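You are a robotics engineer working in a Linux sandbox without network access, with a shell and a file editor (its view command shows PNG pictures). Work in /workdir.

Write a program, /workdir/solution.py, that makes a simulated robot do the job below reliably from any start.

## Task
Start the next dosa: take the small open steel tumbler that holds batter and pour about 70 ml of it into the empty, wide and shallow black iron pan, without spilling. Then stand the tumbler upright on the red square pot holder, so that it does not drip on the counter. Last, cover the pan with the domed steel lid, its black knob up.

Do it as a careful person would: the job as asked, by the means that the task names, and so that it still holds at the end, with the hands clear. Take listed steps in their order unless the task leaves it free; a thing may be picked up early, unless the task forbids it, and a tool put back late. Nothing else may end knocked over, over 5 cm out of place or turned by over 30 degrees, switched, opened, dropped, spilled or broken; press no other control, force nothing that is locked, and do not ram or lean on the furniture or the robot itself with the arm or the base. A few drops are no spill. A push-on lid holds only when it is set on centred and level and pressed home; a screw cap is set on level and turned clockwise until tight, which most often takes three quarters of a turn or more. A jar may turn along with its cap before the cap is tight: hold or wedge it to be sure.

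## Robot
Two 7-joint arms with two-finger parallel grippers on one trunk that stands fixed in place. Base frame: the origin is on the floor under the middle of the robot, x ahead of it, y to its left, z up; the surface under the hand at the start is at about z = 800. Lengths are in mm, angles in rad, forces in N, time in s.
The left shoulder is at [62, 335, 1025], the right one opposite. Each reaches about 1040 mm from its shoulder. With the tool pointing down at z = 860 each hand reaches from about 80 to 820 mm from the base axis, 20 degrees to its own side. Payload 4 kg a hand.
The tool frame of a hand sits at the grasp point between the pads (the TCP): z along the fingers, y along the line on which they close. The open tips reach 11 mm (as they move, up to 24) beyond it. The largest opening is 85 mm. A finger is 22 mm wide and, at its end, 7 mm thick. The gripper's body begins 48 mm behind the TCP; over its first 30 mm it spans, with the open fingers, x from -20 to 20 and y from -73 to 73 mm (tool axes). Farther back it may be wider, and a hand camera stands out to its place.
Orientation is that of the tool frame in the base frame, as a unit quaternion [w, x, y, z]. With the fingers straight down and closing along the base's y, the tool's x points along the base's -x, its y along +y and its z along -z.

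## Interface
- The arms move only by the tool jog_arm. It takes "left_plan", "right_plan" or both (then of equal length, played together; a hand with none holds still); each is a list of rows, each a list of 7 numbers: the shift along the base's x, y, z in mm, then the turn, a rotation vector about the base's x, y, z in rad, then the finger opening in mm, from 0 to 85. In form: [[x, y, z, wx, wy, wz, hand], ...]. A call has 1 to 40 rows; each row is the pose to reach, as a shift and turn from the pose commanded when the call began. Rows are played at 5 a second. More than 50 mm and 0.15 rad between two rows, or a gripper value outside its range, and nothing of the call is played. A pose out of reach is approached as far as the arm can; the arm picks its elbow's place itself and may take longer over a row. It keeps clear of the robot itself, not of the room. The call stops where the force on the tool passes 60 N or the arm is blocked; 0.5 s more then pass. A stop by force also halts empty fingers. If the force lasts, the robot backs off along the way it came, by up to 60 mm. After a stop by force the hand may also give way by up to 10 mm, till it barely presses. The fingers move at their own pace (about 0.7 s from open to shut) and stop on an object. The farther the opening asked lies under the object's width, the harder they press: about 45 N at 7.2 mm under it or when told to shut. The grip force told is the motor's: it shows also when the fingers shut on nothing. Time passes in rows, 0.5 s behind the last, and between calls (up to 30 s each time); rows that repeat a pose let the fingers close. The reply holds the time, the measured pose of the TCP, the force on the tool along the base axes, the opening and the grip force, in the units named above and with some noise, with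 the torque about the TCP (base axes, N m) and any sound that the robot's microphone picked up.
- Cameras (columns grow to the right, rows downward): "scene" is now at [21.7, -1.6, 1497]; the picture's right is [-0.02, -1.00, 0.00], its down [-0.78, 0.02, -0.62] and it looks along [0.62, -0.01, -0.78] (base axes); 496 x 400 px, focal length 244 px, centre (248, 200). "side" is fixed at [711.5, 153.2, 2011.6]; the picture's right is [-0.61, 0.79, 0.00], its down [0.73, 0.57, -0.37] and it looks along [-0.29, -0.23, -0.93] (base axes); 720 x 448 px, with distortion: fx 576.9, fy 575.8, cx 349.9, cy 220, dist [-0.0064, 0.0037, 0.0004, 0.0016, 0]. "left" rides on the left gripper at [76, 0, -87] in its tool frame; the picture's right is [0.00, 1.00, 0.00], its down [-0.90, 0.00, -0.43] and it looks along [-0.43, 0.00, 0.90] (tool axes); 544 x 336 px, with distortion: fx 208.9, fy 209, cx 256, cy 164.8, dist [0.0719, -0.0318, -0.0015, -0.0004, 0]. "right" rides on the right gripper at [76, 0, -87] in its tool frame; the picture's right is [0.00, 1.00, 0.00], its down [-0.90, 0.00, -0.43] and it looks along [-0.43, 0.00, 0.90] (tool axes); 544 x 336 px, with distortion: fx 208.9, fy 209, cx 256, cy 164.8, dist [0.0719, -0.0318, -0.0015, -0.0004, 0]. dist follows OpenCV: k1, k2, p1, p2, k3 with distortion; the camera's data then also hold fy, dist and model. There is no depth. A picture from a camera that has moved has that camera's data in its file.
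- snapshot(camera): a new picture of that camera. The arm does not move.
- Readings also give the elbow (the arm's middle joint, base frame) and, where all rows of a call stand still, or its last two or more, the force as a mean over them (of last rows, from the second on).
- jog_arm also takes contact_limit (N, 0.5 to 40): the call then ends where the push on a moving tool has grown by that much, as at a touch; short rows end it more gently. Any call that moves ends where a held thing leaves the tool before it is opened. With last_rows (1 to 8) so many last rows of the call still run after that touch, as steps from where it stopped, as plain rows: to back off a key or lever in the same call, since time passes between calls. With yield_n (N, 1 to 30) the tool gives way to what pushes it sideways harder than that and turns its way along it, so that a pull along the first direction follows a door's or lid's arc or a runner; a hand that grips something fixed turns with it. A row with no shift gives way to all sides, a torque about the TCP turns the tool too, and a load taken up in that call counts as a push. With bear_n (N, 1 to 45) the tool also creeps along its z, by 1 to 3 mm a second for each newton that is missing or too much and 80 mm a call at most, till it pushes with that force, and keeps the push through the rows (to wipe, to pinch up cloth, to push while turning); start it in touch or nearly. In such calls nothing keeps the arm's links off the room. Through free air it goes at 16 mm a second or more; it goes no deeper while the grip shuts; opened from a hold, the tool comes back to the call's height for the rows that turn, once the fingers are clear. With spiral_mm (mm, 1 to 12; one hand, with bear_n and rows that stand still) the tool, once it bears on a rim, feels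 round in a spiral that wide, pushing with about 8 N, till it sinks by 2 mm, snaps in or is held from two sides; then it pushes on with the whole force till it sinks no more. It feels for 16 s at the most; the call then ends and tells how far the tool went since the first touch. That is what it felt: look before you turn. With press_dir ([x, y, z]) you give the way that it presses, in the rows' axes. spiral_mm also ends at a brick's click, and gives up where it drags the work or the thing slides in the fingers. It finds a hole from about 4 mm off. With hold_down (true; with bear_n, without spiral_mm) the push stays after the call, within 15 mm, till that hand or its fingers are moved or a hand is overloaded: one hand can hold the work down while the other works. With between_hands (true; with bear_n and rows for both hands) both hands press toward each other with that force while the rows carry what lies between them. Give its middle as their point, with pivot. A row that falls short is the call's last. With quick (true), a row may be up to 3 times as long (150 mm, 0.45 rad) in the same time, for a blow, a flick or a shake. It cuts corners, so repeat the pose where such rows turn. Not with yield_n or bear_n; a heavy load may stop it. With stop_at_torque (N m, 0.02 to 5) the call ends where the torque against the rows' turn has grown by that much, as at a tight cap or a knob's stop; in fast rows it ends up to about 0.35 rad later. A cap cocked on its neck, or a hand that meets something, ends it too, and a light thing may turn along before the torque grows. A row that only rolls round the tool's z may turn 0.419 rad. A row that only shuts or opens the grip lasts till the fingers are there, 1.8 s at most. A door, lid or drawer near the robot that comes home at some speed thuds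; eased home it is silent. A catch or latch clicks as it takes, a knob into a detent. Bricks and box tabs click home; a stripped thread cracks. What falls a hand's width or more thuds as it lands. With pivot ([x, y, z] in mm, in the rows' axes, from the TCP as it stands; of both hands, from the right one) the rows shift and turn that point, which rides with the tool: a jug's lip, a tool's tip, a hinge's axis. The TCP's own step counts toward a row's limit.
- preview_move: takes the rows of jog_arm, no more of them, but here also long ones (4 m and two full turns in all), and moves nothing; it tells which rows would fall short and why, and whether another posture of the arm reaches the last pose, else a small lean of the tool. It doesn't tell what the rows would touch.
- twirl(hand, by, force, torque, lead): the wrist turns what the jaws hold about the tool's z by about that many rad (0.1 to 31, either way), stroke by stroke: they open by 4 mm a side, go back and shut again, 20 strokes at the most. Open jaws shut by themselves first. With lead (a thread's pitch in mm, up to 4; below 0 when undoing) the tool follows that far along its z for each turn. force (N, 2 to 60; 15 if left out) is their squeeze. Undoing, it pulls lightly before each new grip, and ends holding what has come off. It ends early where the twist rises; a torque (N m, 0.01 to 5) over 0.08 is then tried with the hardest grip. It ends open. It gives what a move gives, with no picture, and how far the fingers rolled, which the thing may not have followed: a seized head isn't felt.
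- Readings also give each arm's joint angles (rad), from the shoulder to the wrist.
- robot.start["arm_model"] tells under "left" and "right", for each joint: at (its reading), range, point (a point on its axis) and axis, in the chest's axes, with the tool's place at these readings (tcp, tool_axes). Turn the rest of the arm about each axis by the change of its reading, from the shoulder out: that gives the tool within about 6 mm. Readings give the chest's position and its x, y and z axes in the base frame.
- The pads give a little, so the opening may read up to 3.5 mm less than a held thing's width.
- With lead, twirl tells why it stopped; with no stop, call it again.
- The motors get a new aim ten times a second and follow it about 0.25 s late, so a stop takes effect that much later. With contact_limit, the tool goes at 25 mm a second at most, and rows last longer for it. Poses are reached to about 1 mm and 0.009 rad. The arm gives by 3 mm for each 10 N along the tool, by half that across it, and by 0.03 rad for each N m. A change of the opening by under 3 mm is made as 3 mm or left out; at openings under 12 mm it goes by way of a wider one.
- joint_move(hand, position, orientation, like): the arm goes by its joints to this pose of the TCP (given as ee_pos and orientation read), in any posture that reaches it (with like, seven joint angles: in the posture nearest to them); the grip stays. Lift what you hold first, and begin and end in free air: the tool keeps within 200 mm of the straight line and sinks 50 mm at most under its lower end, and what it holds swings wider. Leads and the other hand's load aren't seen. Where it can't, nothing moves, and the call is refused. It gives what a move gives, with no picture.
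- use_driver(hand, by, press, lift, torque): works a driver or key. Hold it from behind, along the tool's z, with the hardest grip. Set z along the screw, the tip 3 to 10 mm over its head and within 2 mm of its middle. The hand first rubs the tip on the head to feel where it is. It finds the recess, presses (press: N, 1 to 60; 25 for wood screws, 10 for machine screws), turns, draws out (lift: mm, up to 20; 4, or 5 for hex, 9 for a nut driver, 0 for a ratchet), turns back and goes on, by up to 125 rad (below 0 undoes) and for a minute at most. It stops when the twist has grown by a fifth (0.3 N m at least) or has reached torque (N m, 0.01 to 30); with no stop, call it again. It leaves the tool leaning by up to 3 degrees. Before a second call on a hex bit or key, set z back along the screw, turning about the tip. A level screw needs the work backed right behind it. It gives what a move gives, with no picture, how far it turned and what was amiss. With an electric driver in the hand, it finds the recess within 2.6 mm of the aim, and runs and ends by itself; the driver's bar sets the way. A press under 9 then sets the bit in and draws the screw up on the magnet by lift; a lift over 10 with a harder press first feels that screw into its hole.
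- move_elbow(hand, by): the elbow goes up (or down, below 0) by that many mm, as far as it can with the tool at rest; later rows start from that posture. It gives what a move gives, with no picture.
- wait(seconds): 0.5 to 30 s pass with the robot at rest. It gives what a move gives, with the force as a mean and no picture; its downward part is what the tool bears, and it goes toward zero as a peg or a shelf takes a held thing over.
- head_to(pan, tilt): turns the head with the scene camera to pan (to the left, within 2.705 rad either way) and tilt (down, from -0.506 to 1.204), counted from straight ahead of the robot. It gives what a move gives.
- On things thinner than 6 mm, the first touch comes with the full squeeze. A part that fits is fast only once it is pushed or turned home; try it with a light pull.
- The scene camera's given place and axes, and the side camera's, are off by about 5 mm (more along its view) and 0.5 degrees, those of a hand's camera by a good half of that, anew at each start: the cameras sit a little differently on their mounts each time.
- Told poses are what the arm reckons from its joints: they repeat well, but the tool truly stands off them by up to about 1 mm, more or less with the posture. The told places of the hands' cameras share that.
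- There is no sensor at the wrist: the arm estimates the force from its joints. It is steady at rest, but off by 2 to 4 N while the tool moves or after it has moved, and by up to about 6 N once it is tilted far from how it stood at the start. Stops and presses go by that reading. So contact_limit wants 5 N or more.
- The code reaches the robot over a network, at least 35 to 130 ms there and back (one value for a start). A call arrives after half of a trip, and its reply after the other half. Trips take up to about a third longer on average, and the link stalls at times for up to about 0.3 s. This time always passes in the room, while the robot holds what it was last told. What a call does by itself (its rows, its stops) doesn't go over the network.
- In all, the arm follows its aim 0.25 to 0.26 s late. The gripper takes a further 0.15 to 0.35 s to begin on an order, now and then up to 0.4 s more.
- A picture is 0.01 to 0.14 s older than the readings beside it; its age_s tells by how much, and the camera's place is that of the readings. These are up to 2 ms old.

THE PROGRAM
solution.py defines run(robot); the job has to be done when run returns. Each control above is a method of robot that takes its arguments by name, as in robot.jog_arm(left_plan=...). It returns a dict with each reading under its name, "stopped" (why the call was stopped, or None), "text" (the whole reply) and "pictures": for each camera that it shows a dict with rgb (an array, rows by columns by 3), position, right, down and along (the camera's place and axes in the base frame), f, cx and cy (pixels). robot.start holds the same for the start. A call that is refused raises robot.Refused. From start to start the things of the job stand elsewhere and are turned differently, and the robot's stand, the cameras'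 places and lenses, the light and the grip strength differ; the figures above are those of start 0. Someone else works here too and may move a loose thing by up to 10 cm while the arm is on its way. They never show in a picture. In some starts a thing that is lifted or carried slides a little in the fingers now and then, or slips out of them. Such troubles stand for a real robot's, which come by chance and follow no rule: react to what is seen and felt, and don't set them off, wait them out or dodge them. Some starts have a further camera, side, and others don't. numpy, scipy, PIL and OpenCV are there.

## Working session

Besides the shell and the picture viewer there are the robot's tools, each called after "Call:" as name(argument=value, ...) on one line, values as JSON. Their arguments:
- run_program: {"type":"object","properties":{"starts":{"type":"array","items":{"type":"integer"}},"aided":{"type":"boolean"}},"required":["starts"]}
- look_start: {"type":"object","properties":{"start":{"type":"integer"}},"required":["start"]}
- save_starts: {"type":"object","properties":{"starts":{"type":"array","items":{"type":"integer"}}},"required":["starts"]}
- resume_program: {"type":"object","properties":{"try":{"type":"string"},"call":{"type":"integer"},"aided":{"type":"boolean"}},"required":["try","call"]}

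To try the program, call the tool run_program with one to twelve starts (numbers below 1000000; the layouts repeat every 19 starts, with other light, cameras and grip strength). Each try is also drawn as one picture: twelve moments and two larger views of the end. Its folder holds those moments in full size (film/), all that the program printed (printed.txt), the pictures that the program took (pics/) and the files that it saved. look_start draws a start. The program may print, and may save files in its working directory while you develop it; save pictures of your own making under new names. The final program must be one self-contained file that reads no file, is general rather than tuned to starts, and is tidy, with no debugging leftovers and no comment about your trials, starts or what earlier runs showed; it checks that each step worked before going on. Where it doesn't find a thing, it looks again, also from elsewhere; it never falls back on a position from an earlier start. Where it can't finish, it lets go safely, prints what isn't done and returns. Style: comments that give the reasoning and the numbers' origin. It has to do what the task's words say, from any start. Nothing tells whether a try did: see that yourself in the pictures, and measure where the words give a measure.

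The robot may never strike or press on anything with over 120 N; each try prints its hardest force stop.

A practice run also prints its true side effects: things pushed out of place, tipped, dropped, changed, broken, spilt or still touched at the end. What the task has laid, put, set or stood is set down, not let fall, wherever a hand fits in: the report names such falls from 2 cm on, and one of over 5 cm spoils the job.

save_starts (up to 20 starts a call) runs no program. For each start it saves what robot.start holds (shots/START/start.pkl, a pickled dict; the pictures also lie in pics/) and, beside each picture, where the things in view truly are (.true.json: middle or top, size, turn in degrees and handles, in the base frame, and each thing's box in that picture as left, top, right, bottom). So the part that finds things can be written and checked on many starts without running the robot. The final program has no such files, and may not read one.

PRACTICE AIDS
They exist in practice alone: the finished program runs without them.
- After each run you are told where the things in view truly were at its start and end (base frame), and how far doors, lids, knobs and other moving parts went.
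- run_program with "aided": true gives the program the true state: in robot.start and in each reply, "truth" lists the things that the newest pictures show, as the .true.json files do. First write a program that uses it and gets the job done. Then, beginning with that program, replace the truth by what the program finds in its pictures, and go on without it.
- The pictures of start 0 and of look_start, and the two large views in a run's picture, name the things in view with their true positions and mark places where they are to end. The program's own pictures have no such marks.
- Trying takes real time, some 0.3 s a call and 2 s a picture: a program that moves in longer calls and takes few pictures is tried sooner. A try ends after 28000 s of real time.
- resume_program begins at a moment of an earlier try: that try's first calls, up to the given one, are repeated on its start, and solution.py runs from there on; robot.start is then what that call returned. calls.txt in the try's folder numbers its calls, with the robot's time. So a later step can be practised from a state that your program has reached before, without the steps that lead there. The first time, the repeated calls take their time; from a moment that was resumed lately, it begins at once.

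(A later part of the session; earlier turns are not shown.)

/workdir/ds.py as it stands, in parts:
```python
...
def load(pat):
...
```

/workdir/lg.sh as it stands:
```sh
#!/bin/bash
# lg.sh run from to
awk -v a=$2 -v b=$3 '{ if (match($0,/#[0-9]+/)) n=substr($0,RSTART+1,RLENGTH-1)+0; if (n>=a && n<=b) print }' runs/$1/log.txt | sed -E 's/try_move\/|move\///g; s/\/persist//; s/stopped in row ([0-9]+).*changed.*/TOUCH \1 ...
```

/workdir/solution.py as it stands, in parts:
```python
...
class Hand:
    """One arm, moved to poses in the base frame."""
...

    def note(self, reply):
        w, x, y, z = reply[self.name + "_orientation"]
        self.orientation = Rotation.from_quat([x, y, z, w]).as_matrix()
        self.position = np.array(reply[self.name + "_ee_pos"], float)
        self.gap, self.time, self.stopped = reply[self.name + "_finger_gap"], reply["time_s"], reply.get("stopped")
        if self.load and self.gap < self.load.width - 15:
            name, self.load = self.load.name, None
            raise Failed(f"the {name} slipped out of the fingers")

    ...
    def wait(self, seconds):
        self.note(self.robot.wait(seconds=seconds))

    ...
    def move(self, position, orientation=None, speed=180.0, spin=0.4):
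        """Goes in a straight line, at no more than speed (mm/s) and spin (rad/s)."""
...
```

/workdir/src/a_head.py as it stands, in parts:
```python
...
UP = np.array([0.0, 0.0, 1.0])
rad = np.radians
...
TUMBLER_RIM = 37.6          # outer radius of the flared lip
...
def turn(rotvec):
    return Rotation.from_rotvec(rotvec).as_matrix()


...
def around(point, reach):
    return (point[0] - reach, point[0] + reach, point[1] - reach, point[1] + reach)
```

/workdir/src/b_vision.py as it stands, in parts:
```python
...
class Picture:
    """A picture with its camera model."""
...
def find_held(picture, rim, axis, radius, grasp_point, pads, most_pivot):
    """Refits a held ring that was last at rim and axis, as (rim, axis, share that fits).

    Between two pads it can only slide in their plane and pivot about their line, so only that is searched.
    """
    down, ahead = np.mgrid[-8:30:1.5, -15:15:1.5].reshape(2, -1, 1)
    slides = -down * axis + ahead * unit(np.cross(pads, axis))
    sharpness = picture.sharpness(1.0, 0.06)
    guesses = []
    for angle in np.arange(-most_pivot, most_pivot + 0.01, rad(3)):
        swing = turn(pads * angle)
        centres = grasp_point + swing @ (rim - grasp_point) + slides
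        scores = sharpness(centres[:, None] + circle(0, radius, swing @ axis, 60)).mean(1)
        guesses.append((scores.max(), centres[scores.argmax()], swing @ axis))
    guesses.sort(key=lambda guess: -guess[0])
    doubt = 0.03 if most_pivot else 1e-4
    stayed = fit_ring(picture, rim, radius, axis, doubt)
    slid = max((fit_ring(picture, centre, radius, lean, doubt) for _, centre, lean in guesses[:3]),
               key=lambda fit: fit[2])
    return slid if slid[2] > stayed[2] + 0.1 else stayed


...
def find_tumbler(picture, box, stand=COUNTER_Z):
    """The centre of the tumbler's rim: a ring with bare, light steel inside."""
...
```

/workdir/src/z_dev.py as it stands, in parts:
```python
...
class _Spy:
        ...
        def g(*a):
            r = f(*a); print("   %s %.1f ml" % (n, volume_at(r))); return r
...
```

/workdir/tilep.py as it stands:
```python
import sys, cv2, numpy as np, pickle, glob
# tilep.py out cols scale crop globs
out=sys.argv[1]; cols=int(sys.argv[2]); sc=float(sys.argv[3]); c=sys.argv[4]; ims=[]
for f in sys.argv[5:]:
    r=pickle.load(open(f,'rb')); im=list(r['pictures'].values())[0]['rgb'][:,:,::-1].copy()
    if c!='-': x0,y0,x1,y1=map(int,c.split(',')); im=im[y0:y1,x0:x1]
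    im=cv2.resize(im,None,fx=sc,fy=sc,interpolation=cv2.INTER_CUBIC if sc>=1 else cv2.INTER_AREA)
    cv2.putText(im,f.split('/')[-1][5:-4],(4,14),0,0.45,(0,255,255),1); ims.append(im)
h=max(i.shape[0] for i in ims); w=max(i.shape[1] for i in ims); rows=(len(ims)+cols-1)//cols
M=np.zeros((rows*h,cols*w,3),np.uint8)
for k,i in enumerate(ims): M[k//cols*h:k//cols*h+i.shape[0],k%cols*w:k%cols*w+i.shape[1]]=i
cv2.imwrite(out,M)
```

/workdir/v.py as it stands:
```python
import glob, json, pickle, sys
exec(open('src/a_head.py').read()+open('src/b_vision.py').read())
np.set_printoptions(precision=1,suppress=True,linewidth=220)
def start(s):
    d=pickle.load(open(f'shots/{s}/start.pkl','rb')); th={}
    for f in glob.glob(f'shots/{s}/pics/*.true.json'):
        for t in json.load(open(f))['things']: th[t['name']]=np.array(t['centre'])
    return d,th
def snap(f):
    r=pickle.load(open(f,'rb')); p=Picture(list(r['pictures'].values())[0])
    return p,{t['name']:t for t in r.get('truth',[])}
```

View /workdir/runs/010_start9/film.png

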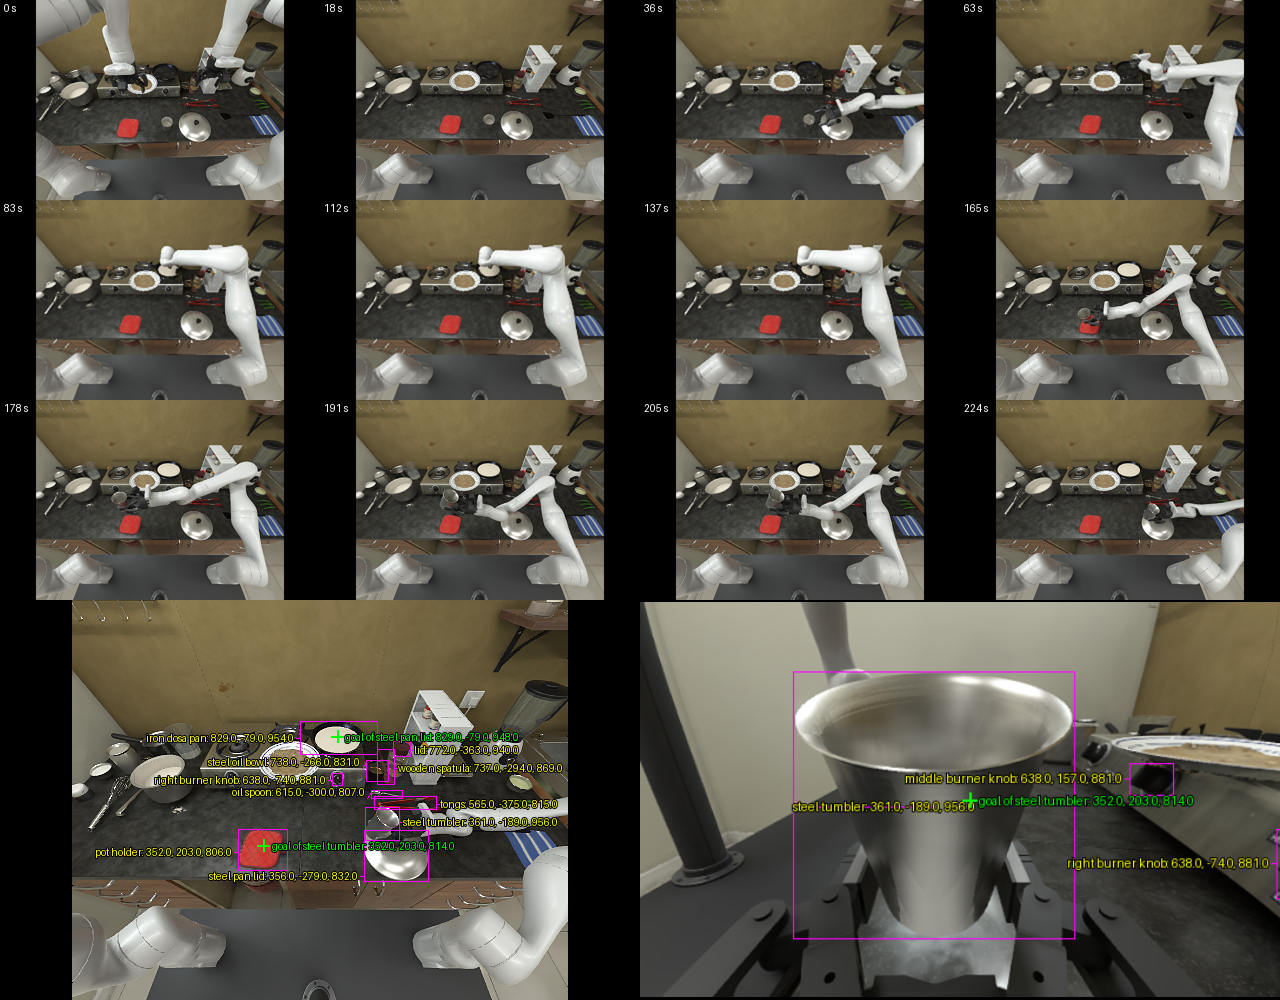

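```bash
cd /workdir && ./lg.sh 010_start9 63 140 q | grep -v "steady/pour" | sed -E 's/follow\///' | cut -c1-150 | head -90
```

```text
#64 t119 r tip/pour/_p [ 816 -126 1052] q [-0.4  1.  -1.2  1.7 -0.5 -0.7  1.3] ez 1241 gap 64.4  
#66 true in hand [-18.1  -1.3  12.8] tilt 1
held [24.5 -1.2  1.2] [-10.7  -0. ] share 0.97 rim z 1075.1
#67 t124 r steady/batter_left [ 817 -127 1052] q [-0.4  1.1 -1.2  1.7 -0.5 -0.7  1.3] ez 1238 gap 64.4  
level_on_far_wall 39.8 ml
level_by_outline 40.5 ml
pour [73.7 76.9]
#68 t129 r tip/pour/_p [ 818 -121 1038] q [ 0.2  0.8 -0.6  1.2 -1.6 -1.   2.8] ez 1308 gap 64.4  
#69 true in hand [-17.1  -2.2  13.6] tilt 67
held [23.2 -0.5  1.7] [-10.7  -0. ] share 0.93 rim z 1043.1
#71 t134 r tip/pour/_p [ 819 -116 1044] q [ 0.3  0.9 -0.6  1.1 -1.6 -1.1  2.9] ez 1299 gap 64.4  
#72 true in hand [-16.7  -2.2  12.5] tilt 74
held [22.6 -0.5  1. ] [-10.7  -0. ] share 0.95 rim z 1045.8
#74 true in hand [-16.9  -1.8  13.4] tilt 76
held [23.1 -0.8  1.7] [-10.7  -0. ] share 0.93 rim z 1045.0
#76 true in hand [-17.   -2.1  13.1] tilt 76
held [23.  -0.5  1.8] [-10.7  -0. ] share 0.93 rim z 1046.3
#78 true in hand [-16.6  -2.2  12.5] tilt 76
held [23.2 -0.5  1.3] [-10.7  -0. ] share 0.91 rim z 1045.3
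#80 true in hand [-16.5  -1.7  12.9] tilt 76
held [23.2 -0.7  1.5] [-10.7  -0. ] share 0.95 rim z 1045.9
#82 true in hand [-16.6  -2.5  12.9] tilt 76
held [23.1 -0.8  1.3] [-10.7  -0. ] share 0.89 rim z 1045.5
#84 t148 r tip/pour/_p [ 816 -126 1052] q [-0.4  1.  -1.1  1.7 -0.5 -0.7  1.2] ez 1254 gap 64.4  
#86 true in hand [-18.8  -1.4  12.5] tilt 1
held [24.5 -1.5  1.8] [-10.7  -0. ] share 0.97 rim z 1075.5
#87 t153 r steady/batter_left [ 816 -126 1051] q [-0.4  1.  -1.1  1.7 -0.4 -0.7  1.2] ez 1251 gap 64.4  
level_on_far_wall 33.3 ml
level_by_outline 36.3 ml
Poured about 70 ml.
#88 t154 r carry/rise [ 817 -126 1078] q [-0.4  1.  -1.1  1.6 -0.5 -0.6  1.2] ez 1271 gap 64.4  
#89 true in hand [-18.5  -2.   12.5] tilt 1
held [24.3 -1.6  1.5] [-10.7  -0. ] share 1.00 rim z 1101.1
#91 true in hand [-18.9  -1.9  12.7] tilt 1
find pot holder [-6.  12.2 -0.5]
#92 t162 r carry/stand_tumbler [ 347  208 1077] q [-0.1  1.  -1.5  2.  -0.2 -0.2  1.3] ez 1242 gap 62.0  
#93 true in hand [-1.8 -1.3 10. ] tilt 1
find pot holder [-5.6 11.3 -0.5]
#94 t165 r carry/stand_tumbler [347 207 928] q [-0.1  1.4 -1.3  2.1  0.  -0.4  1.4] ez 1087 gap 62.0  
#95 true in hand [-1.3 -1.  10.3] tilt 1
find pot holder None
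#96 true in hand [-1.3 -1.  10.3] tilt 1
held [27.4 -2.  14.9] [-15.4  -0. ] share 0.68 rim z 950.6
#97 t167 r carry/set_down [349 196 890] q [-0.1  1.7 -1.3  2.1  0.2 -0.4  1.5] ez 995 gap 62.0  
#98 t170 r lower/_l/set_down/stand_tumbler [349 196 870] q [-0.1  1.7 -1.3  2.1  0.2 -0.4  1.5] ez 969 gap 62.0  
#99 t171 r lower/_l/set_down/stand_tumbler [349 196 870] q [-0.1  1.7 -1.3  2.1  0.2 -0.4  1.5] ez 968 gap 62.0  
lower 20.3 went 20.3 False
Trying again, since nothing bears the tumbler where it should stand.
#100 t175 r carry/rise [ 349  196 1077] q [-0.2  1.2 -1.5  2.1 -0.1 -0.3  1.3] ez 1194 gap 61.2  
#101 true in hand [ 3.  -0.8  9. ] tilt 3
held [33.  -2.4 14.8] [-15.4  -0. ] share 0.70 rim z 1106.6
#103 true in hand [ 3.3 -0.6  8.9] tilt 3
find pot holder [-5.5 11.9 -0.5]
#104 t178 r carry/stand_tumbler [ 349  195 1070] q [-0.2  1.2 -1.5  2.1 -0.1 -0.3  1.3] ez 1186 gap 61.2  
#105 true in hand [ 2.9 -0.9  9. ] tilt 3
find pot holder [-5.3 11.1 -0.5]
#106 t180 r carry/stand_tumbler [348 195 922] q [-0.1  1.6 -1.3  2.1  0.2 -0.4  1.4] ez 1032 gap 60.5  
#107 true in hand [ 8.7 -1.4  8.4] tilt 2
find pot holder None
#108 true in hand [ 8.7 -1.4  8.4] tilt 2
held [ 0.9 -1.4 43.4] [-42.2  -0. ] share 0.62 rim z 915.4
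#109 t185 r carry/set_down [349 175 907] q [-0.1  1.7 -1.   2.   1.3 -0.8  0.6] ez 988 gap 60.5 stopped in row 8 (right hand): the arm was blocked (fo
EVENT #109 stopped in row 8 (right hand): the arm was blocked (forearm on something outside); the commanded pose is now the measured one []
Trying again, since the right hand was stopped on its way.
#110 t188 r carry/rise [ 349  176 1088] q [-0.1  1.3 -1.2  2.1  1.  -0.8  0.5] ez 1142 gap 59.5  
#111 true in hand [13.3 -0.9  6.7] tilt 25
held [-5.2  4.6 56.5] [-54.9  -0. ] share 0.55 rim z 1096.4
#113 true in hand [13.2 -0.8  6.5] tilt 25
find pot holder [-5.9 12.  -0.5]
#114 t191 r carry/stand_tumbler [ 342  161 1084] q [-0.1  1.5 -1.2  2.1  1.1 -0.9  0.6] ez 1076 gap 59.5  
#115 true in hand [13.6 -0.5  6.6] tilt 33
find pot holder [-4.8 11.9 -0.5]
#116 t193 r carry/stand_tumbler [340 158 965] q [-0.1  1.7 -1.   2.   1.5 -0.9  0.5] ez 965 gap 59.1 stopped in row 8 (right hand): the arm was blocke
EVENT #116 stopped in row 8 (right hand): the arm was blocked (forearm on something outside); the commanded pose is now the measured one []
Trying again, since the right hand was stopped on its way.
#117 t196 r carry/rise [ 341  158 1083] q [-0.1  1.5 -1.2  2.2  1.1 -0.9  0.6] ez 1074 gap 58.4  
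#118 true in hand [20.6 -0.9  4.3] tilt 33
held [-1.7  5.7 79.7] [-49.4  -0. ] share 0.65 rim z 1111.4
#120 true in hand [19.6 -1.1  4.8] tilt 33
find pot holder [-4.4 11.8 -0.5]
#121 t198 r carry/stand_tumbler [ 343  138 1077] q [-0.2  1.4 -1.2  2.2  1.1 -0.8  0.5] ez 1094 gap 58.4  
#122 true in hand [19.6 -0.2  4.3] tilt 30
find pot holder [-5.5 11.9 -0.5]
#123 t200 r carry/stand_tumbler [340 138 956] q [-0.2  1.7 -1.   2.1  1.4 -0.9  0.5] ez 978 gap 57.6 stopped in row 8 (right hand): the arm was blocke
EVENT #123 stopped in row 8 (right hand): the arm was blocked (forearm on something outside); the commanded pose is now the measured one []
Trying again, since the right hand was stopped on its way.
#124 t203 r carry/rise [ 341  138 1077] q [-0.2  1.4 -1.2  2.2  1.1 -0.8  0.5] ez 1094 gap 57.6  
#125 true in hand [25.8 -0.6  1.7] tilt 31
held [  0.1   4.8 114.4] [-44.6  -0. ] share 0.72 rim z 1113.2
#127 true in hand [26.1 -0.6  1.7] tilt 31
```

```bash
cd /workdir && cat > t19.py <<'E'
from v import *
for d in sorted(sum([glob.glob(a) for a in sys.argv[1:]],[])):
    out=[]; g=[]; prev=None
    for f in sorted(glob.glob(d+'/snap*')):
        r=pickle.load(open(f,'rb')); l=r['last']
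        t={t['name']:t for t in r.get('truth',[])}.get('steel tumbler')
        if not t or l['right_finger_gap']>80: continue
        w,x,y,z=l['right_orientation']; R=Rotation.from_quat([x,y,z,w]).as_matrix()
        c=R.T@(np.array(t['centre'])-l['right_ee_pos']); g.append(l['right_grip_force'])
        if prev is None or np.linalg.norm((c-prev)[[0,2]])>1.8:
            out.append('#%d(%.0f,%.0f g%.1f F%.0f)'%(int(f.split('snap_')[1][:3]),c[0],c[2],l['right_finger_gap'],l['right_grip_force'])); prev=c
    print(d[5:],' '.join(out))
E
python3 t19.py 'runs/00[78]_*' 'runs/010_*'
```

```text
007_start2 #20(-18,13 g64.8 F36)
008_start3 #17(-18,13 g64.8 F44) #19(-27,10 g65.5 F43) #29(-24,10 g65.2 F40) #37(-19,11 g64.4 F37) #45(-17,11 g64.1 F44) #48(-12,11 g63.7 F41)
008_start4 #17(-19,13 g64.8 F32)
008_start5 #16(-18,13 g65.9 F25) #18(-27,12 g67.3 F24) #72(-8,8 g63.3 F25) #81(2,6 g61.2 F22) #84(9,5 g60.4 F24)
008_start6 #17(-18,13 g65.2 F35)
008_start7 #17(-18,13 g65.1 F30) #40(-16,13 g65.1 F30)
008_start8 #16(-18,13 g65.0 F24)
010_start10 #16(-18,14 g65.6 F35) #66(-12,13 g64.0 F28)
010_start11 #16(-17,15 g65.9 F22)
010_start9 #16(-17,15 g64.7 F26) #18(-28,12 g65.7 F26) #20(-24,13 g65.3 F24) #26(-21,12 g64.4 F22) #49(-17,13 g64.4 F21) #93(-2,10 g62.0 F24) #101(3,9 g61.2 F24) #107(9,8 g60.5 F21) #111(13,7 g59.5 F25) #118(21,4 g58.4 F23) #125(26,2 g57.6 F25)
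```

```bash
cd /workdir && ./lg.sh 010_start10 58 70 | cut -c1-120 | grep -v find; echo; ./lg.sh 008_start5 71 90 | cut -c1-120| grep -v find; echo; ./lg.sh 008_start3 26 52 | cut -c1-120| grep -v "find\|level\|poured\|^tilt"
```

```text
#58 true in hand [-17.3  -0.5  14.3] tilt 74
held [25.6 -1.  -5. ] [-0.2 -0. ] share 0.91 rim z 1044.7
#59 t109 r follow/steady/pour [ 766 -119 1041]  gap 64.8  
#60 true in hand [-17.5  -0.2  14.1] tilt 74
held [25.3 -0.8 -4.9] [-0.2 -0. ] share 0.89 rim z 1044.5
#61 t110 r follow/steady/pour [ 766 -120 1042]  gap 64.8  
#62 true in hand [-17.4  -0.3  14. ] tilt 74
held [25.6 -1.  -4.9] [-0.2 -0. ] share 0.91 rim z 1045.5
#63 t111 r follow/steady/pour [ 766 -120 1042]  gap 64.8  
#64 t117 r follow/tip/pour/_p [ 765 -125 1049]  gap 64.0  
#66 true in hand [-12.5  -0.1  13.2] tilt 1
held [31.6 -1.7 -5.6] [-0.2 -0. ] share 0.82 rim z 1079.9
#67 t122 r follow/steady/batter_left [ 763 -126 1042]  gap 64.0  
level_on_far_wall 33.3 ml
level_by_outline 37.2 ml
Poured about 72 ml.
#68 t123 r follow/carry/rise [ 764 -126 1071]  gap 64.0  
#69 true in hand [-13.2   0.   13.6] tilt 2
held [31.6 -1.6 -5.5] [-0.2 -0. ] share 0.90 rim z 1101.6

#71 t178 r grip/take/stand_tumbler [396 467 870]  gap 63.3  
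#72 true in hand [-7.9  0.2  8.5] tilt 1
held [33.7 -2.6 -8.5] [-0.4 -1.2] share 0.96 rim z 903.9
#73 t182 r carry/rise [ 395  467 1066]  gap 63.3  
#74 true in hand [-8.4  0.9  8.5] tilt 0
held [33.9 -2.7 -8.4] [-0.7 -1.2] share 0.94 rim z 1100.6
#76 true in hand [-8.   0.8  8.3] tilt 0
#77 t185 r carry/stand_tumbler [ 396  466 1066]  gap 63.3  
#79 true in hand [-8.5 -0.1  8.2] tilt 0
#80 t189 r carry/set_down [396 465 917]  gap 61.2  
#81 true in hand [ 1.9 -0.1  6.5] tilt 4
held [45.3 -2.1 -8.1] [-3.9 -0.3] share 1.00 rim z 961.6
#82 t192 r carry/set_down [395 463 876]  gap 60.4  
#83 t196 r lower/set_down/stand_tumbler [396 464 853]  gap 60.4  
#84 true in hand [ 8.6 -0.4  4.6] tilt 2
held [52.6 -2.1 -8. ] [-5.8 -0.1] share 0.98 rim z 904.6
#85 t198 r lower/set_down/stand_tumbler [396 464 852]  gap 60.4 TOUCH 6
#86 true in hand [8.9 0.3 4.7] tilt 2
held [52.7 -2.6 -8. ] [-5.8 -0.4] share 1.00 rim z 904.5
#87 t200 r grip/set_down/stand_tumbler [396 463 853]  gap 85.1  
#88 t202 r set_down/stand_tumbler [373 408 880]  gap 85.1  
#89 t203 r set_down/stand_tumbler [373 408 910]  gap 85.1  
#90 t206 r set_down/stand_tumbler [349 353 983]  gap 85.1  
tumbler on holder [397.  469.  907.5] [397.  471.  811.5]

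#27 true in hand [-27.6   0.1  10.3] tilt 0
held [14.9  2.   1.8] [-10.2  -0.4] share 0.97 rim z 1075.3
#28 t69 r tip/pour/run [ 815 -121 1055]  gap 65.2  
#29 true in hand [-24.5  -0.8  10.4] tilt 47
held [17.4  3.2  1. ] [-9.  1.] share 0.86 rim z 1066.4
#30 t78 r tip/pour/run [ 815 -114 1039]  gap 65.2  
#32 true in hand [-24.5  -0.3  10.8] tilt 69
#33 t90 r tip/pour/run [ 814 -123 1059]  gap 65.2  
#35 true in hand [-24.3   0.1  10.4] tilt 1
held [18.3  2.4  1.1] [-9.3  0.9] share 0.92 rim z 1076.5
#36 t98 r tip/pour/run [ 815 -118 1041]  gap 64.4  
#37 true in hand [-19.4  -0.   11.4] tilt 62
held [20.7  3.6  0.2] [-11.1   0.6] share 0.68 rim z 1050.3
#38 t103 r tip/pour/run [ 816 -116 1039]  gap 64.4  
#40 true in hand [-19.1  -0.5  11.4] tilt 70
#41 t115 r tip/pour/run [ 814 -122 1055]  gap 64.4  
#43 true in hand [-19.1  -0.1  11.5] tilt 3
held [22.9  2.7  0.5] [-7.6  0.9] share 0.93 rim z 1077.4
#44 t124 r tip/pour/run [ 813 -121 1038]  gap 64.1  
#45 true in hand [-17.   -0.5  11.2] tilt 64
held [24.   3.9 -0.1] [-6.5  1.1] share 0.89 rim z 1047.9
#46 t130 r tip/pour/run [ 813 -118 1041]  gap 63.7  
#48 true in hand [-11.5   0.   10.9] tilt 74
#49 t142 r tip/pour/run [ 812 -122 1052]  gap 63.7  
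#51 true in hand [-10.2   0.2  11.7] tilt 1
held [30.3  3.  -0.9] [-5.6  0.6] share 0.94 rim z 1081.4
#52 t147 r carry/rise [ 812 -122 1072]  gap 63.7  
```

```bash
cd /workdir && cp solution.py old/dev_010.py && cat src/[a-d]_*.py > solution.py && cat >> solution.py <<'E'

def run(robot):
    np.set_printoptions(precision=1, suppress=True)
    h = Hand(robot, "right"); h.opening = 0.0
    def rep(tag):
        r = robot.snapshot(camera="right")
        t = [t for t in r["truth"] if t["name"] == "steel tumbler"][0]
        print(tag, "t%.0f" % h.time, (h.orientation.T @ (np.array(t["centre"]) - h.position))[[0, 2]], "tilt", t["tilt"], "gap", h.gap)
    h.wait(0.5); rep("start")
    h.wait(8); rep("wait")
    p0, R0 = h.position, h.orientation
    for k in range(2):
        h.move(p0 + [-100, 0, 0], R0, speed=30); rep("slow")
        h.move(p0, R0, speed=30); rep("slow")
    for k in range(3):
        h.move(p0 + [-250, 100, 0], R0, speed=150); rep("fast")
        h.move(p0, R0, speed=150); rep("fast")
    h.move(p0 + [-300, 100, 0], R0, speed=150); rep("fast")
    for k in range(2):
        h.move(p0 + [-300, 100, -100], R0, speed=150); rep("down")
        h.move(p0 + [-300, 100, 0], R0, speed=150); rep("up")
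E
grep -n "^ *9[0-3]" runs/010_start9/calls.txt | cut -c1-150
```

```text
90:90 155.6 s head_to
91:91 155.7 s snapshot
92:92 162.5 s jog_arm
93:93 162.6 s snapshot
```

Call:
resume_program(try="010_start9", call=88, aided=true)

```text
start 9: the program ran to its end; ended at 222 s after 34 calls; force stops 0; side effects: tumbler is still touched; picture: runs/011_start9/film.png
truly, at the start (base frame, mm): steel tumbler middle [346.0, -61.0, 848.0], turned 20.0 degrees; iron dosa pan middle [829.0, -79.0, 954.0], turned -101.0 degrees; pot holder middle [352.0, 203.0, 806.0], turned 175.0 degrees; steel pan lid middle [356.0, -272.0, 832.0], turned -175.0 degrees; middle burner knob middle [638.0, 157.0, 881.0], turned to 0.0 degrees (shut 0.0, open 170.0); tongs middle [565.0, -375.0, 815.0], turned -87.0 degrees; right burner knob middle [638.0, -74.0, 881.0], turned to 0.0 degrees (shut 0.0, open 170.0); dinner plate middle [699.0, 128.0, 922.0], turned -90.0 degrees; ragi dosa middle [701.0, 131.0, 916.0], its own corners [[670.0, 221.0, 917.0], [607.0, 120.0, 911.0], [711.0, 37.0, 914.0], [795.0, 132.0, 916.0]], 100% lying open; oil spoon middle [615.0, -300.0, 807.0], turned 82.0 degrees
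truly, at the end (base frame, mm): steel tumbler middle [528.0, -22.0, 1101.0], turned -59.0 degrees; iron dosa pan middle [829.0, -79.0, 954.0], turned -101.0 degrees; pot holder middle [352.0, 203.0, 806.0], turned 175.0 degrees; steel pan lid middle [356.0, -272.0, 832.0], turned -175.0 degrees; right burner knob middle [638.0, -74.0, 881.0], turned to 0.0 degrees (shut 0.0, open 170.0); dinner plate middle [699.0, 128.0, 922.0], turned -90.0 degrees; ragi dosa middle [701.0, 131.0, 916.0], its own corners [[670.0, 221.0, 917.0], [607.0, 120.0, 911.0], [711.0, 37.0, 914.0], [795.0, 132.0, 916.0]], 100% lying open; low pan support middle [828.0, -73.0, 925.0], turned -45.0 degrees; drip tray middle [828.0, -73.0, 905.0], turned -70.0 degrees; oil spoon middle [615.0, -300.0, 807.0], turned 82.0 degrees; wooden spatula middle [737.0, -294.0, 869.0], turned -178.0 degrees; steel oil bowl middle [738.0, -266.0, 831.0], turned -90.0 degrees; tongs middle [565.0, -375.0, 815.0], turned -87.0 degrees; square trivet middle [891.0, 161.0, 945.0], turned -93.0 degrees; lid middle [772.0, -363.0, 940.0], turned -72.0 degrees
truly, parts that move: middle burner knob turns from 0 (shut) to 170 (open) degrees: 0 at the start, 0 to 0 on the way, 0 at the end; right burner knob turns from 0 (shut) to 170 (open) degrees: 0 at the start, 0 to 0 on the way, 0 at the end; left pot cupboard door turns from 0 (shut) to 108 (open) degrees: 0 at the start, 0 to 0 on the way, 0 at the end
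start t155 [-18.   12.4] tilt 1 gap 64.4
wait t164 [-18.   12.5] tilt 1 gap 64.4
slow t170 [-18.4  12.3] tilt 1 gap 64.4
slow t176 [-18.1  12.5] tilt 1 gap 64.4
slow t182 [-18.4  12.8] tilt 1 gap 64.4
slow t188 [-9.2 11.4] tilt 1 gap 62.8
fast t192 [-2.7  9.9] tilt 2 gap 62.0
fast t196 [1.9 9.5] tilt 2 gap 61.2
fast t199 [7.1 8.5] tilt 3 gap 60.5
fast t203 [12.6  8.1] tilt 3 gap 59.5
fast t207 [19.7  7.4] tilt 3 gap 58.4
fast t210 [25.4  5.9] tilt 4 gap 57.6
fast t214 [24.8  6.6] tilt 3 gap 57.6
down t216 [25.2  6.1] tilt 4 gap 57.6
up t218 [25.   6.1] tilt 3 gap 57.6
down t220 [24.6  6. ] tilt 4 gap 57.6
up t222 [24.7  6.7] tilt 3 gap 57.6
```

```bash
cd /workdir && sed -i 's/h.opening = 0.0$/h.opening = 61.5/; s/"gap", h.gap)/"gap", h.gap, "F", h.F)/; s/^    def note(self, reply):/    def note(self, reply):\n        self.F = reply[self.name + "_grip_force"]/; s/h.wait(0.5); rep("start")/h.grip(61.5); rep("start")/; s/h.wait(8); rep("wait")/h.wait(2); rep("wait")/' solution.py && tail -22 solution.py | head -12
```

```text
        return np.arctan2(along[1], along[0])

def run(robot):
    np.set_printoptions(precision=1, suppress=True)
    h = Hand(robot, "right"); h.opening = 61.5
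    def rep(tag):
        r = robot.snapshot(camera="right")
        t = [t for t in r["truth"] if t["name"] == "steel tumbler"][0]
        print(tag, "t%.0f" % h.time, (h.orientation.T @ (np.array(t["centre"]) - h.position))[[0, 2]], "tilt", t["tilt"], "gap", h.gap, "F", h.F)
    h.grip(61.5); rep("start")
    h.wait(2); rep("wait")
    p0, R0 = h.position, h.orientation
```

Call:
resume_program(try="010_start9", call=88, aided=true)

```text
start 9: the program ran to its end; ended at 217 s after 34 calls; force stops 0; side effects: tumbler is still touched; picture: runs/012_start9/film.png
truly, at the start (base frame, mm): steel tumbler middle [346.0, -61.0, 848.0], turned 20.0 degrees; iron dosa pan middle [829.0, -79.0, 954.0], turned -101.0 degrees; pot holder middle [352.0, 203.0, 806.0], turned 175.0 degrees; steel pan lid middle [356.0, -272.0, 832.0], turned -175.0 degrees; middle burner knob middle [638.0, 157.0, 881.0], turned to 0.0 degrees (shut 0.0, open 170.0); tongs middle [565.0, -375.0, 815.0], turned -87.0 degrees; right burner knob middle [638.0, -74.0, 881.0], turned to 0.0 degrees (shut 0.0, open 170.0); dinner plate middle [699.0, 128.0, 922.0], turned -90.0 degrees; ragi dosa middle [701.0, 131.0, 916.0], its own corners [[670.0, 221.0, 917.0], [607.0, 120.0, 911.0], [711.0, 37.0, 914.0], [795.0, 132.0, 916.0]], 100% lying open; oil spoon middle [615.0, -300.0, 807.0], turned 82.0 degrees
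truly, at the end (base frame, mm): steel tumbler middle [519.0, -25.0, 1045.0], turned -60.0 degrees; iron dosa pan middle [829.0, -79.0, 954.0], turned -101.0 degrees; pot holder middle [352.0, 203.0, 806.0], turned 175.0 degrees; steel pan lid middle [356.0, -272.0, 832.0], turned -175.0 degrees; right burner knob middle [638.0, -74.0, 881.0], turned to 0.0 degrees (shut 0.0, open 170.0); dinner plate middle [699.0, 128.0, 922.0], turned -90.0 degrees; ragi dosa middle [701.0, 131.0, 916.0], its own corners [[670.0, 221.0, 917.0], [607.0, 120.0, 911.0], [711.0, 37.0, 914.0], [795.0, 132.0, 916.0]], 100% lying open; middle burner knob middle [638.0, 157.0, 881.0], turned to 0.0 degrees (shut 0.0, open 170.0); low pan support middle [828.0, -73.0, 925.0], turned -45.0 degrees; drip tray middle [828.0, -73.0, 905.0], turned -70.0 degrees; oil spoon middle [615.0, -300.0, 807.0], turned 82.0 degrees; wooden spatula middle [737.0, -294.0, 869.0], turned -178.0 degrees; steel oil bowl middle [738.0, -266.0, 831.0], turned -90.0 degrees; tongs middle [565.0, -375.0, 815.0], turned -87.0 degrees; square trivet middle [891.0, 161.0, 945.0], turned -93.0 degrees; lid middle [772.0, -363.0, 940.0], turned -72.0 degrees
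truly, parts that move: middle burner knob turns from 0 (shut) to 170 (open) degrees: 0 at the start, 0 to 0 on the way, 0 at the end; right burner knob turns from 0 (shut) to 170 (open) degrees: 0 at the start, 0 to 0 on the way, 0 at the end
start t155 [-17.9  12.5] tilt 1 gap 64.4 F 21.1
wait t158 [-18.   12.5] tilt 1 gap 64.4 F 21.3
slow t164 [-18.4  12.7] tilt 1 gap 64.4 F 20.6
slow t170 [-11.7  11.5] tilt 1 gap 63.2 F 18.1
slow t176 [-12.1  11.8] tilt 1 gap 63.2 F 18.0
slow t182 [-11.1  11.6] tilt 1 gap 63.2 F 18.6
fast t186 [-35.1  10.5] tilt 12 gap 70.5 F 25.7
fast t190 [-35.5  11.7] tilt 13 gap 70.5 F 25.9
fast t194 [-34.4  11.5] tilt 12 gap 70.5 F 24.8
fast t197 [-34.   10.3] tilt 14 gap 69.5 F 24.9
fast t201 [-34.2  10.4] tilt 14 gap 69.5 F 24.6
fast t205 [-34.4  10.3] tilt 14 gap 69.9 F 24.5
fast t209 [-34.4  10.8] tilt 13 gap 69.9 F 25.0
down t211 [-34.7  10.1] tilt 13 gap 69.5 F 24.4
up t213 [-34.6  10.1] tilt 13 gap 69.5 F 24.6
down t215 [-30.8  11.2] tilt 11 gap 66.0 F 18.0
up t217 [-31.2  11.2] tilt 11 gap 66.0 F 18.0
```

```bash
cd /workdir && cat > t20.py <<'E'
from v import *
import time
from multiprocessing import Pool
def one(d):
    rim=None; out=[]; bias=None; tt=[]
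    for f in sorted(glob.glob(d+'/snap*_right_*')):
        r=pickle.load(open(f,'rb')); l=r['last']; p=Picture(r['pictures']['right'])
        if l['right_finger_gap']>80: rim=None; continue
        t={t['name']:t for t in r.get('truth',[])}['steel tumbler']
        w,x,y,z=l['right_orientation']; R=Rotation.from_quat([x,y,z,w]).as_matrix(); P=np.array(l['right_ee_pos'])
        if rim is None:
            c=find_tumbler(p,around(P,40),t['foot_top_z'][0]); rim,ax=R.T@(c-P),R.T@UP; sh=1
            bias=rim-47.7*ax-R.T@(t['centre']-P); continue
        if 'locate_pan' in f: continue
        t0=time.process_time()
        c,a,sh=find_held(p,P+R@rim,R@ax,TUMBLER_RIM,P,R[:,1],rad(24)); tt.append(time.process_time()-t0)
        rim=R.T@(c-P); pv=np.cross(R@ax,a)@R[:,1]
        if abs(pv)>rad(1.5): ax=turn([0,pv,0])@ax
        e=rim-47.7*ax-R.T@(t['centre']-P)-bias; te=np.degrees(np.arccos((R@ax)[2]))-t['tilt']
        out.append((int(f.split('snap_')[1][:3]),np.linalg.norm(e),te,sh))
    o=np.array(out)
    return d[5:]+' n%d t%.2f med err %.1f minshare %.2f '%(len(o),np.mean(tt),np.median(o[:,1]),o[:,3].min())+' '.join('#%d e%.0f t%.0f s%.2f'%tuple(x) for x in o if x[1]>3.5 or abs(x[2])>2.5 or x[3]<0.8)
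if __name__=='__main__':
    with Pool(4) as P:
        for s in P.map(one,sorted(sum([glob.glob(a) for a in sys.argv[1:]],[]))): print(s)
E
sed -i 's/np.mgrid\[-8:30:1.5, -15:15:1.5\]/np.mgrid[-36:30:1.5, -12:12:1.5]/' src/b_vision.py; nproc; OMP_NUM_THREADS=1 OPENBLAS_NUM_THREADS=1 python3 t20.py 'runs/00[78]_*' 'runs/010_*'
```

```text
2
007_start2 n13 t0.18 med err 1.2 minshare 0.80 
008_start3 n17 t0.17 med err 0.9 minshare 0.86 
008_start4 n10 t0.17 med err 1.2 minshare 0.82 
008_start5 n14 t0.18 med err 1.1 minshare 0.82 
008_start6 n10 t0.18 med err 0.9 minshare 0.85 
008_start7 n10 t0.15 med err 1.5 minshare 0.79 #32 e4 t0 s0.88 #37 e3 t0 s0.79 #40 e4 t0 s0.87
008_start8 n10 t0.17 med err 1.3 minshare 0.79 #31 e2 t-0 s0.79
010_start10 n21 t0.16 med err 1.1 minshare 0.77 #32 e1 t-0 s0.78 #34 e1 t0 s0.77
010_start11 n21 t0.17 med err 2.6 minshare 0.76 #42 e4 t0 s0.79 #52 e3 t-0 s0.76
010_start9 n34 t0.16 med err 2.5 minshare 0.61 #72 e4 t1 s0.95 #118 e10 t1 s0.78 #125 e13 t-0 s0.61 #132 e11 t3 s0.74/workdir/t20.py:19: RuntimeWarning: invalid value encountered in arccos
  e=rim-47.7*ax-R.T@(t['centre']-P)-bias; te=np.degrees(np.arccos((R@ax)[2]))-t['tilt']
```

```bash
cd /workdir && for r in runs/008_* runs/010_start1*; do echo -n "$r: "; grep -E " r .*lower" $r/log.txt | head -1 | sed -E 's/.*stand_tumbler//' | cut -c1-80; done; for r in runs/010_start1*; do grep -E "lower |lid miss|find steel pan lid|find iron|held.*share 0.[0-6]| l .*(lower|approach|cover_pan)" $r/log.txt | sed -E 's/follow\/|move\///g; s/^ +//' | cut -c1-150; done
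```

```text
runs/008_start3: /persist [448 276 873] q [ 1.3  1.   0.4  1.9  0.1 -1.  -0.4] ez 1259 gap 63.7  
runs/008_start4: /persist [400 424 881] q [ 1.5  1.1  0.6  1.5  0.4 -0.6 -0.8] ez 1225 gap 64.8 s
runs/008_start5: /persist [396 467 887] q [ 1.1  1.1 -0.2  1.4 -0.  -0.6  0.2] ez 1215 gap 65.5  
runs/008_start6: /persist [328 291 880] q [ 1.2  0.9  0.4  2.   0.6 -1.  -0.5] ez 1296 gap 64.7 s
runs/008_start7: /persist [423 301 878] q [ 1.6  1.   0.8  1.9  0.3 -0.8 -0.8] ez 1239 gap 64.9 s
runs/008_start8: /persist [460 370 880] q [ 1.4  1.1  0.7  1.6  0.4 -0.6 -0.9] ez 1231 gap 65.0 s
runs/010_start10:  [319 366 877] q [ 0.7  1.1 -0.9  1.8 -0.3 -0.8  1. ] ez 1202 gap 64.0 stopped i
runs/010_start11:  [444 455 880] q [ 1.4  1.1  0.6  1.3  0.6 -0.4 -1. ] ez 1210 gap 65.9 stopped i
find iron dosa pan [ 0.3  2.5 -2.1]
find iron dosa pan [-0.4  1.9 -2.3]
lower 19.7 went 11.0 True
find steel pan lid [ 1.9 12.6  5. ]
#90 t167 l go_to/close_in/grasp/cover_pan [ 502  241 1215] q [ 1.  -0.4  0.9  1.9 -0.3  0.7  0.7] ez 1419 gap 85.1  
#91 t174 l close_in/grasp/cover_pan/persist [ 346  -23 1004] q [ 0.9  0.4  0.9  2.2  1.6 -1.4 -0.6] ez 1402 gap 85.1  
find steel pan lid [-0.3 -3.9 -3.2]
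find steel pan lid [-1.  -3.9 -3.6]
find steel pan lid [-0.7 -4.1 -4.7]
#97 t182 l grip/grasp/cover_pan/persist [ 336 -150  864] q [ 1.1  0.9  0.7  2.2  1.1 -1.4 -0.5] ez 1291 gap 33.6  
find steel pan lid [-0.1 -4.  -4.5]
held [-53.4   0.9  40.3] [-0.1  0.1] share 0.57 rim z 1007.4
find iron dosa pan [ 2.9 -4.8 -6.5]
#103 t194 l carry/cover_pan [ 775  -79 1092] q [ 1.   0.8  1.1  1.3  1.6 -0.6 -2.1] ez 1301 gap 33.3  
held [-54.4  -0.7  38.4] [-0.1  0.1] share 0.33 rim z 1025.6
#106 t199 l lower/_l/set_down/cover_pan [ 777  -80 1031] q [ 1.   0.9  1.   1.4  1.3 -0.5 -1.9] ez 1283 gap 33.3 stopped in row 9 (left hand): the for
lower 19.8 went 5.7 True
held [-56.2  -3.6  43. ] [-0.1  0.1] share 0.58 rim z 960.7
#108 t201 l grip/release/set_down/cover_pan [ 776  -81 1030] q [ 1.   0.9  1.   1.4  1.3 -0.5 -1.9] ez 1283 gap 85.1  
find steel pan lid [ 4.4 -2.1 -1.1]
lid miss [ 0.8 -0.8  2.7] share 0.72 true [array([ 1., -1., 39.])] [1]
find iron dosa pan [-1.1  3.5 -0.5]
find iron dosa pan [-2.8  2.8 -0.2]
lower 20.3 went 13.2 True
find steel pan lid [2.2 9.7 2.5]
#90 t176 l go_to/close_in/grasp/cover_pan [ 502  241 1214] q [ 1.  -0.4  0.9  1.9 -0.3  0.7  0.8] ez 1420 gap 85.1  
#91 t182 l close_in/grasp/cover_pan/persist [ 341  -93 1004] q [ 0.7  0.3  0.3  2.2  1.4 -1.  -0.7] ez 1420 gap 85.1  
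find steel pan lid [-2.9 -0.9  3.9]
find steel pan lid [-3.2 -1.   2.8]
find steel pan lid [-3.  -1.1  2.2]
#97 t191 l grip/grasp/cover_pan/persist [ 338 -214  864] q [ 0.9  0.8  0.2  2.1  0.9 -1.  -0.4] ez 1318 gap 33.6  
find steel pan lid [-2.8 -1.9  2. ]
held [-48.    2.4  36.9] [ 0. -0.] share 0.57 rim z 1006.9
find iron dosa pan [-1.1 -2.5 -0.6]
#103 t205 l carry/cover_pan [ 772  -76 1085] q [ 0.8  0.7  0.6  1.3  1.8 -0.4 -2.1] ez 1340 gap 33.6  
held [-48.8   2.5  35.9] [ 0. -0.] share 0.60 rim z 1024.6
#106 t210 l lower/_l/set_down/cover_pan [ 773  -76 1025] q [ 0.7  0.8  0.4  1.4  1.5 -0.2 -1.7] ez 1330 gap 33.6 stopped in row 13 (left hand): the fo
lower 20.5 went 12.9 True
held [-48.3   2.1  36.2] [ 0. -0.] share 0.57 rim z 964.9
#108 t212 l grip/release/set_down/cover_pan [ 773  -76 1025] q [ 0.7  0.8  0.4  1.4  1.5 -0.2 -1.7] ez 1330 gap 85.1  
find steel pan lid [-0.6 -0.8  4.1]
lid miss [-0.6 -0.6  2.7] share 0.69 true [array([ 0., -1., 39.])] [0]
```

```bash
cd /workdir && python3 tilep.py viz/a.png 3 1 - runs/010_start10/snap_10[0247]_left* runs/010_start10/snap_111_left* runs/010_start11/snap_104_left*; ls runs/010_start10/snap_1*
```

```text
runs/010_start10/snap_100_left_check_load-check_load.pkl
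runs/010_start10/snap_102_left_locate_pan-cover_pan.pkl
runs/010_start10/snap_104_left_check_load-check_load.pkl
runs/010_start10/snap_107_left_check_load-check_load.pkl
runs/010_start10/snap_111_left_cover_pan-persist.pkl
runs/010_start10/snap_115_scene_tumbler_still_stands-clear_hands.pkl
```

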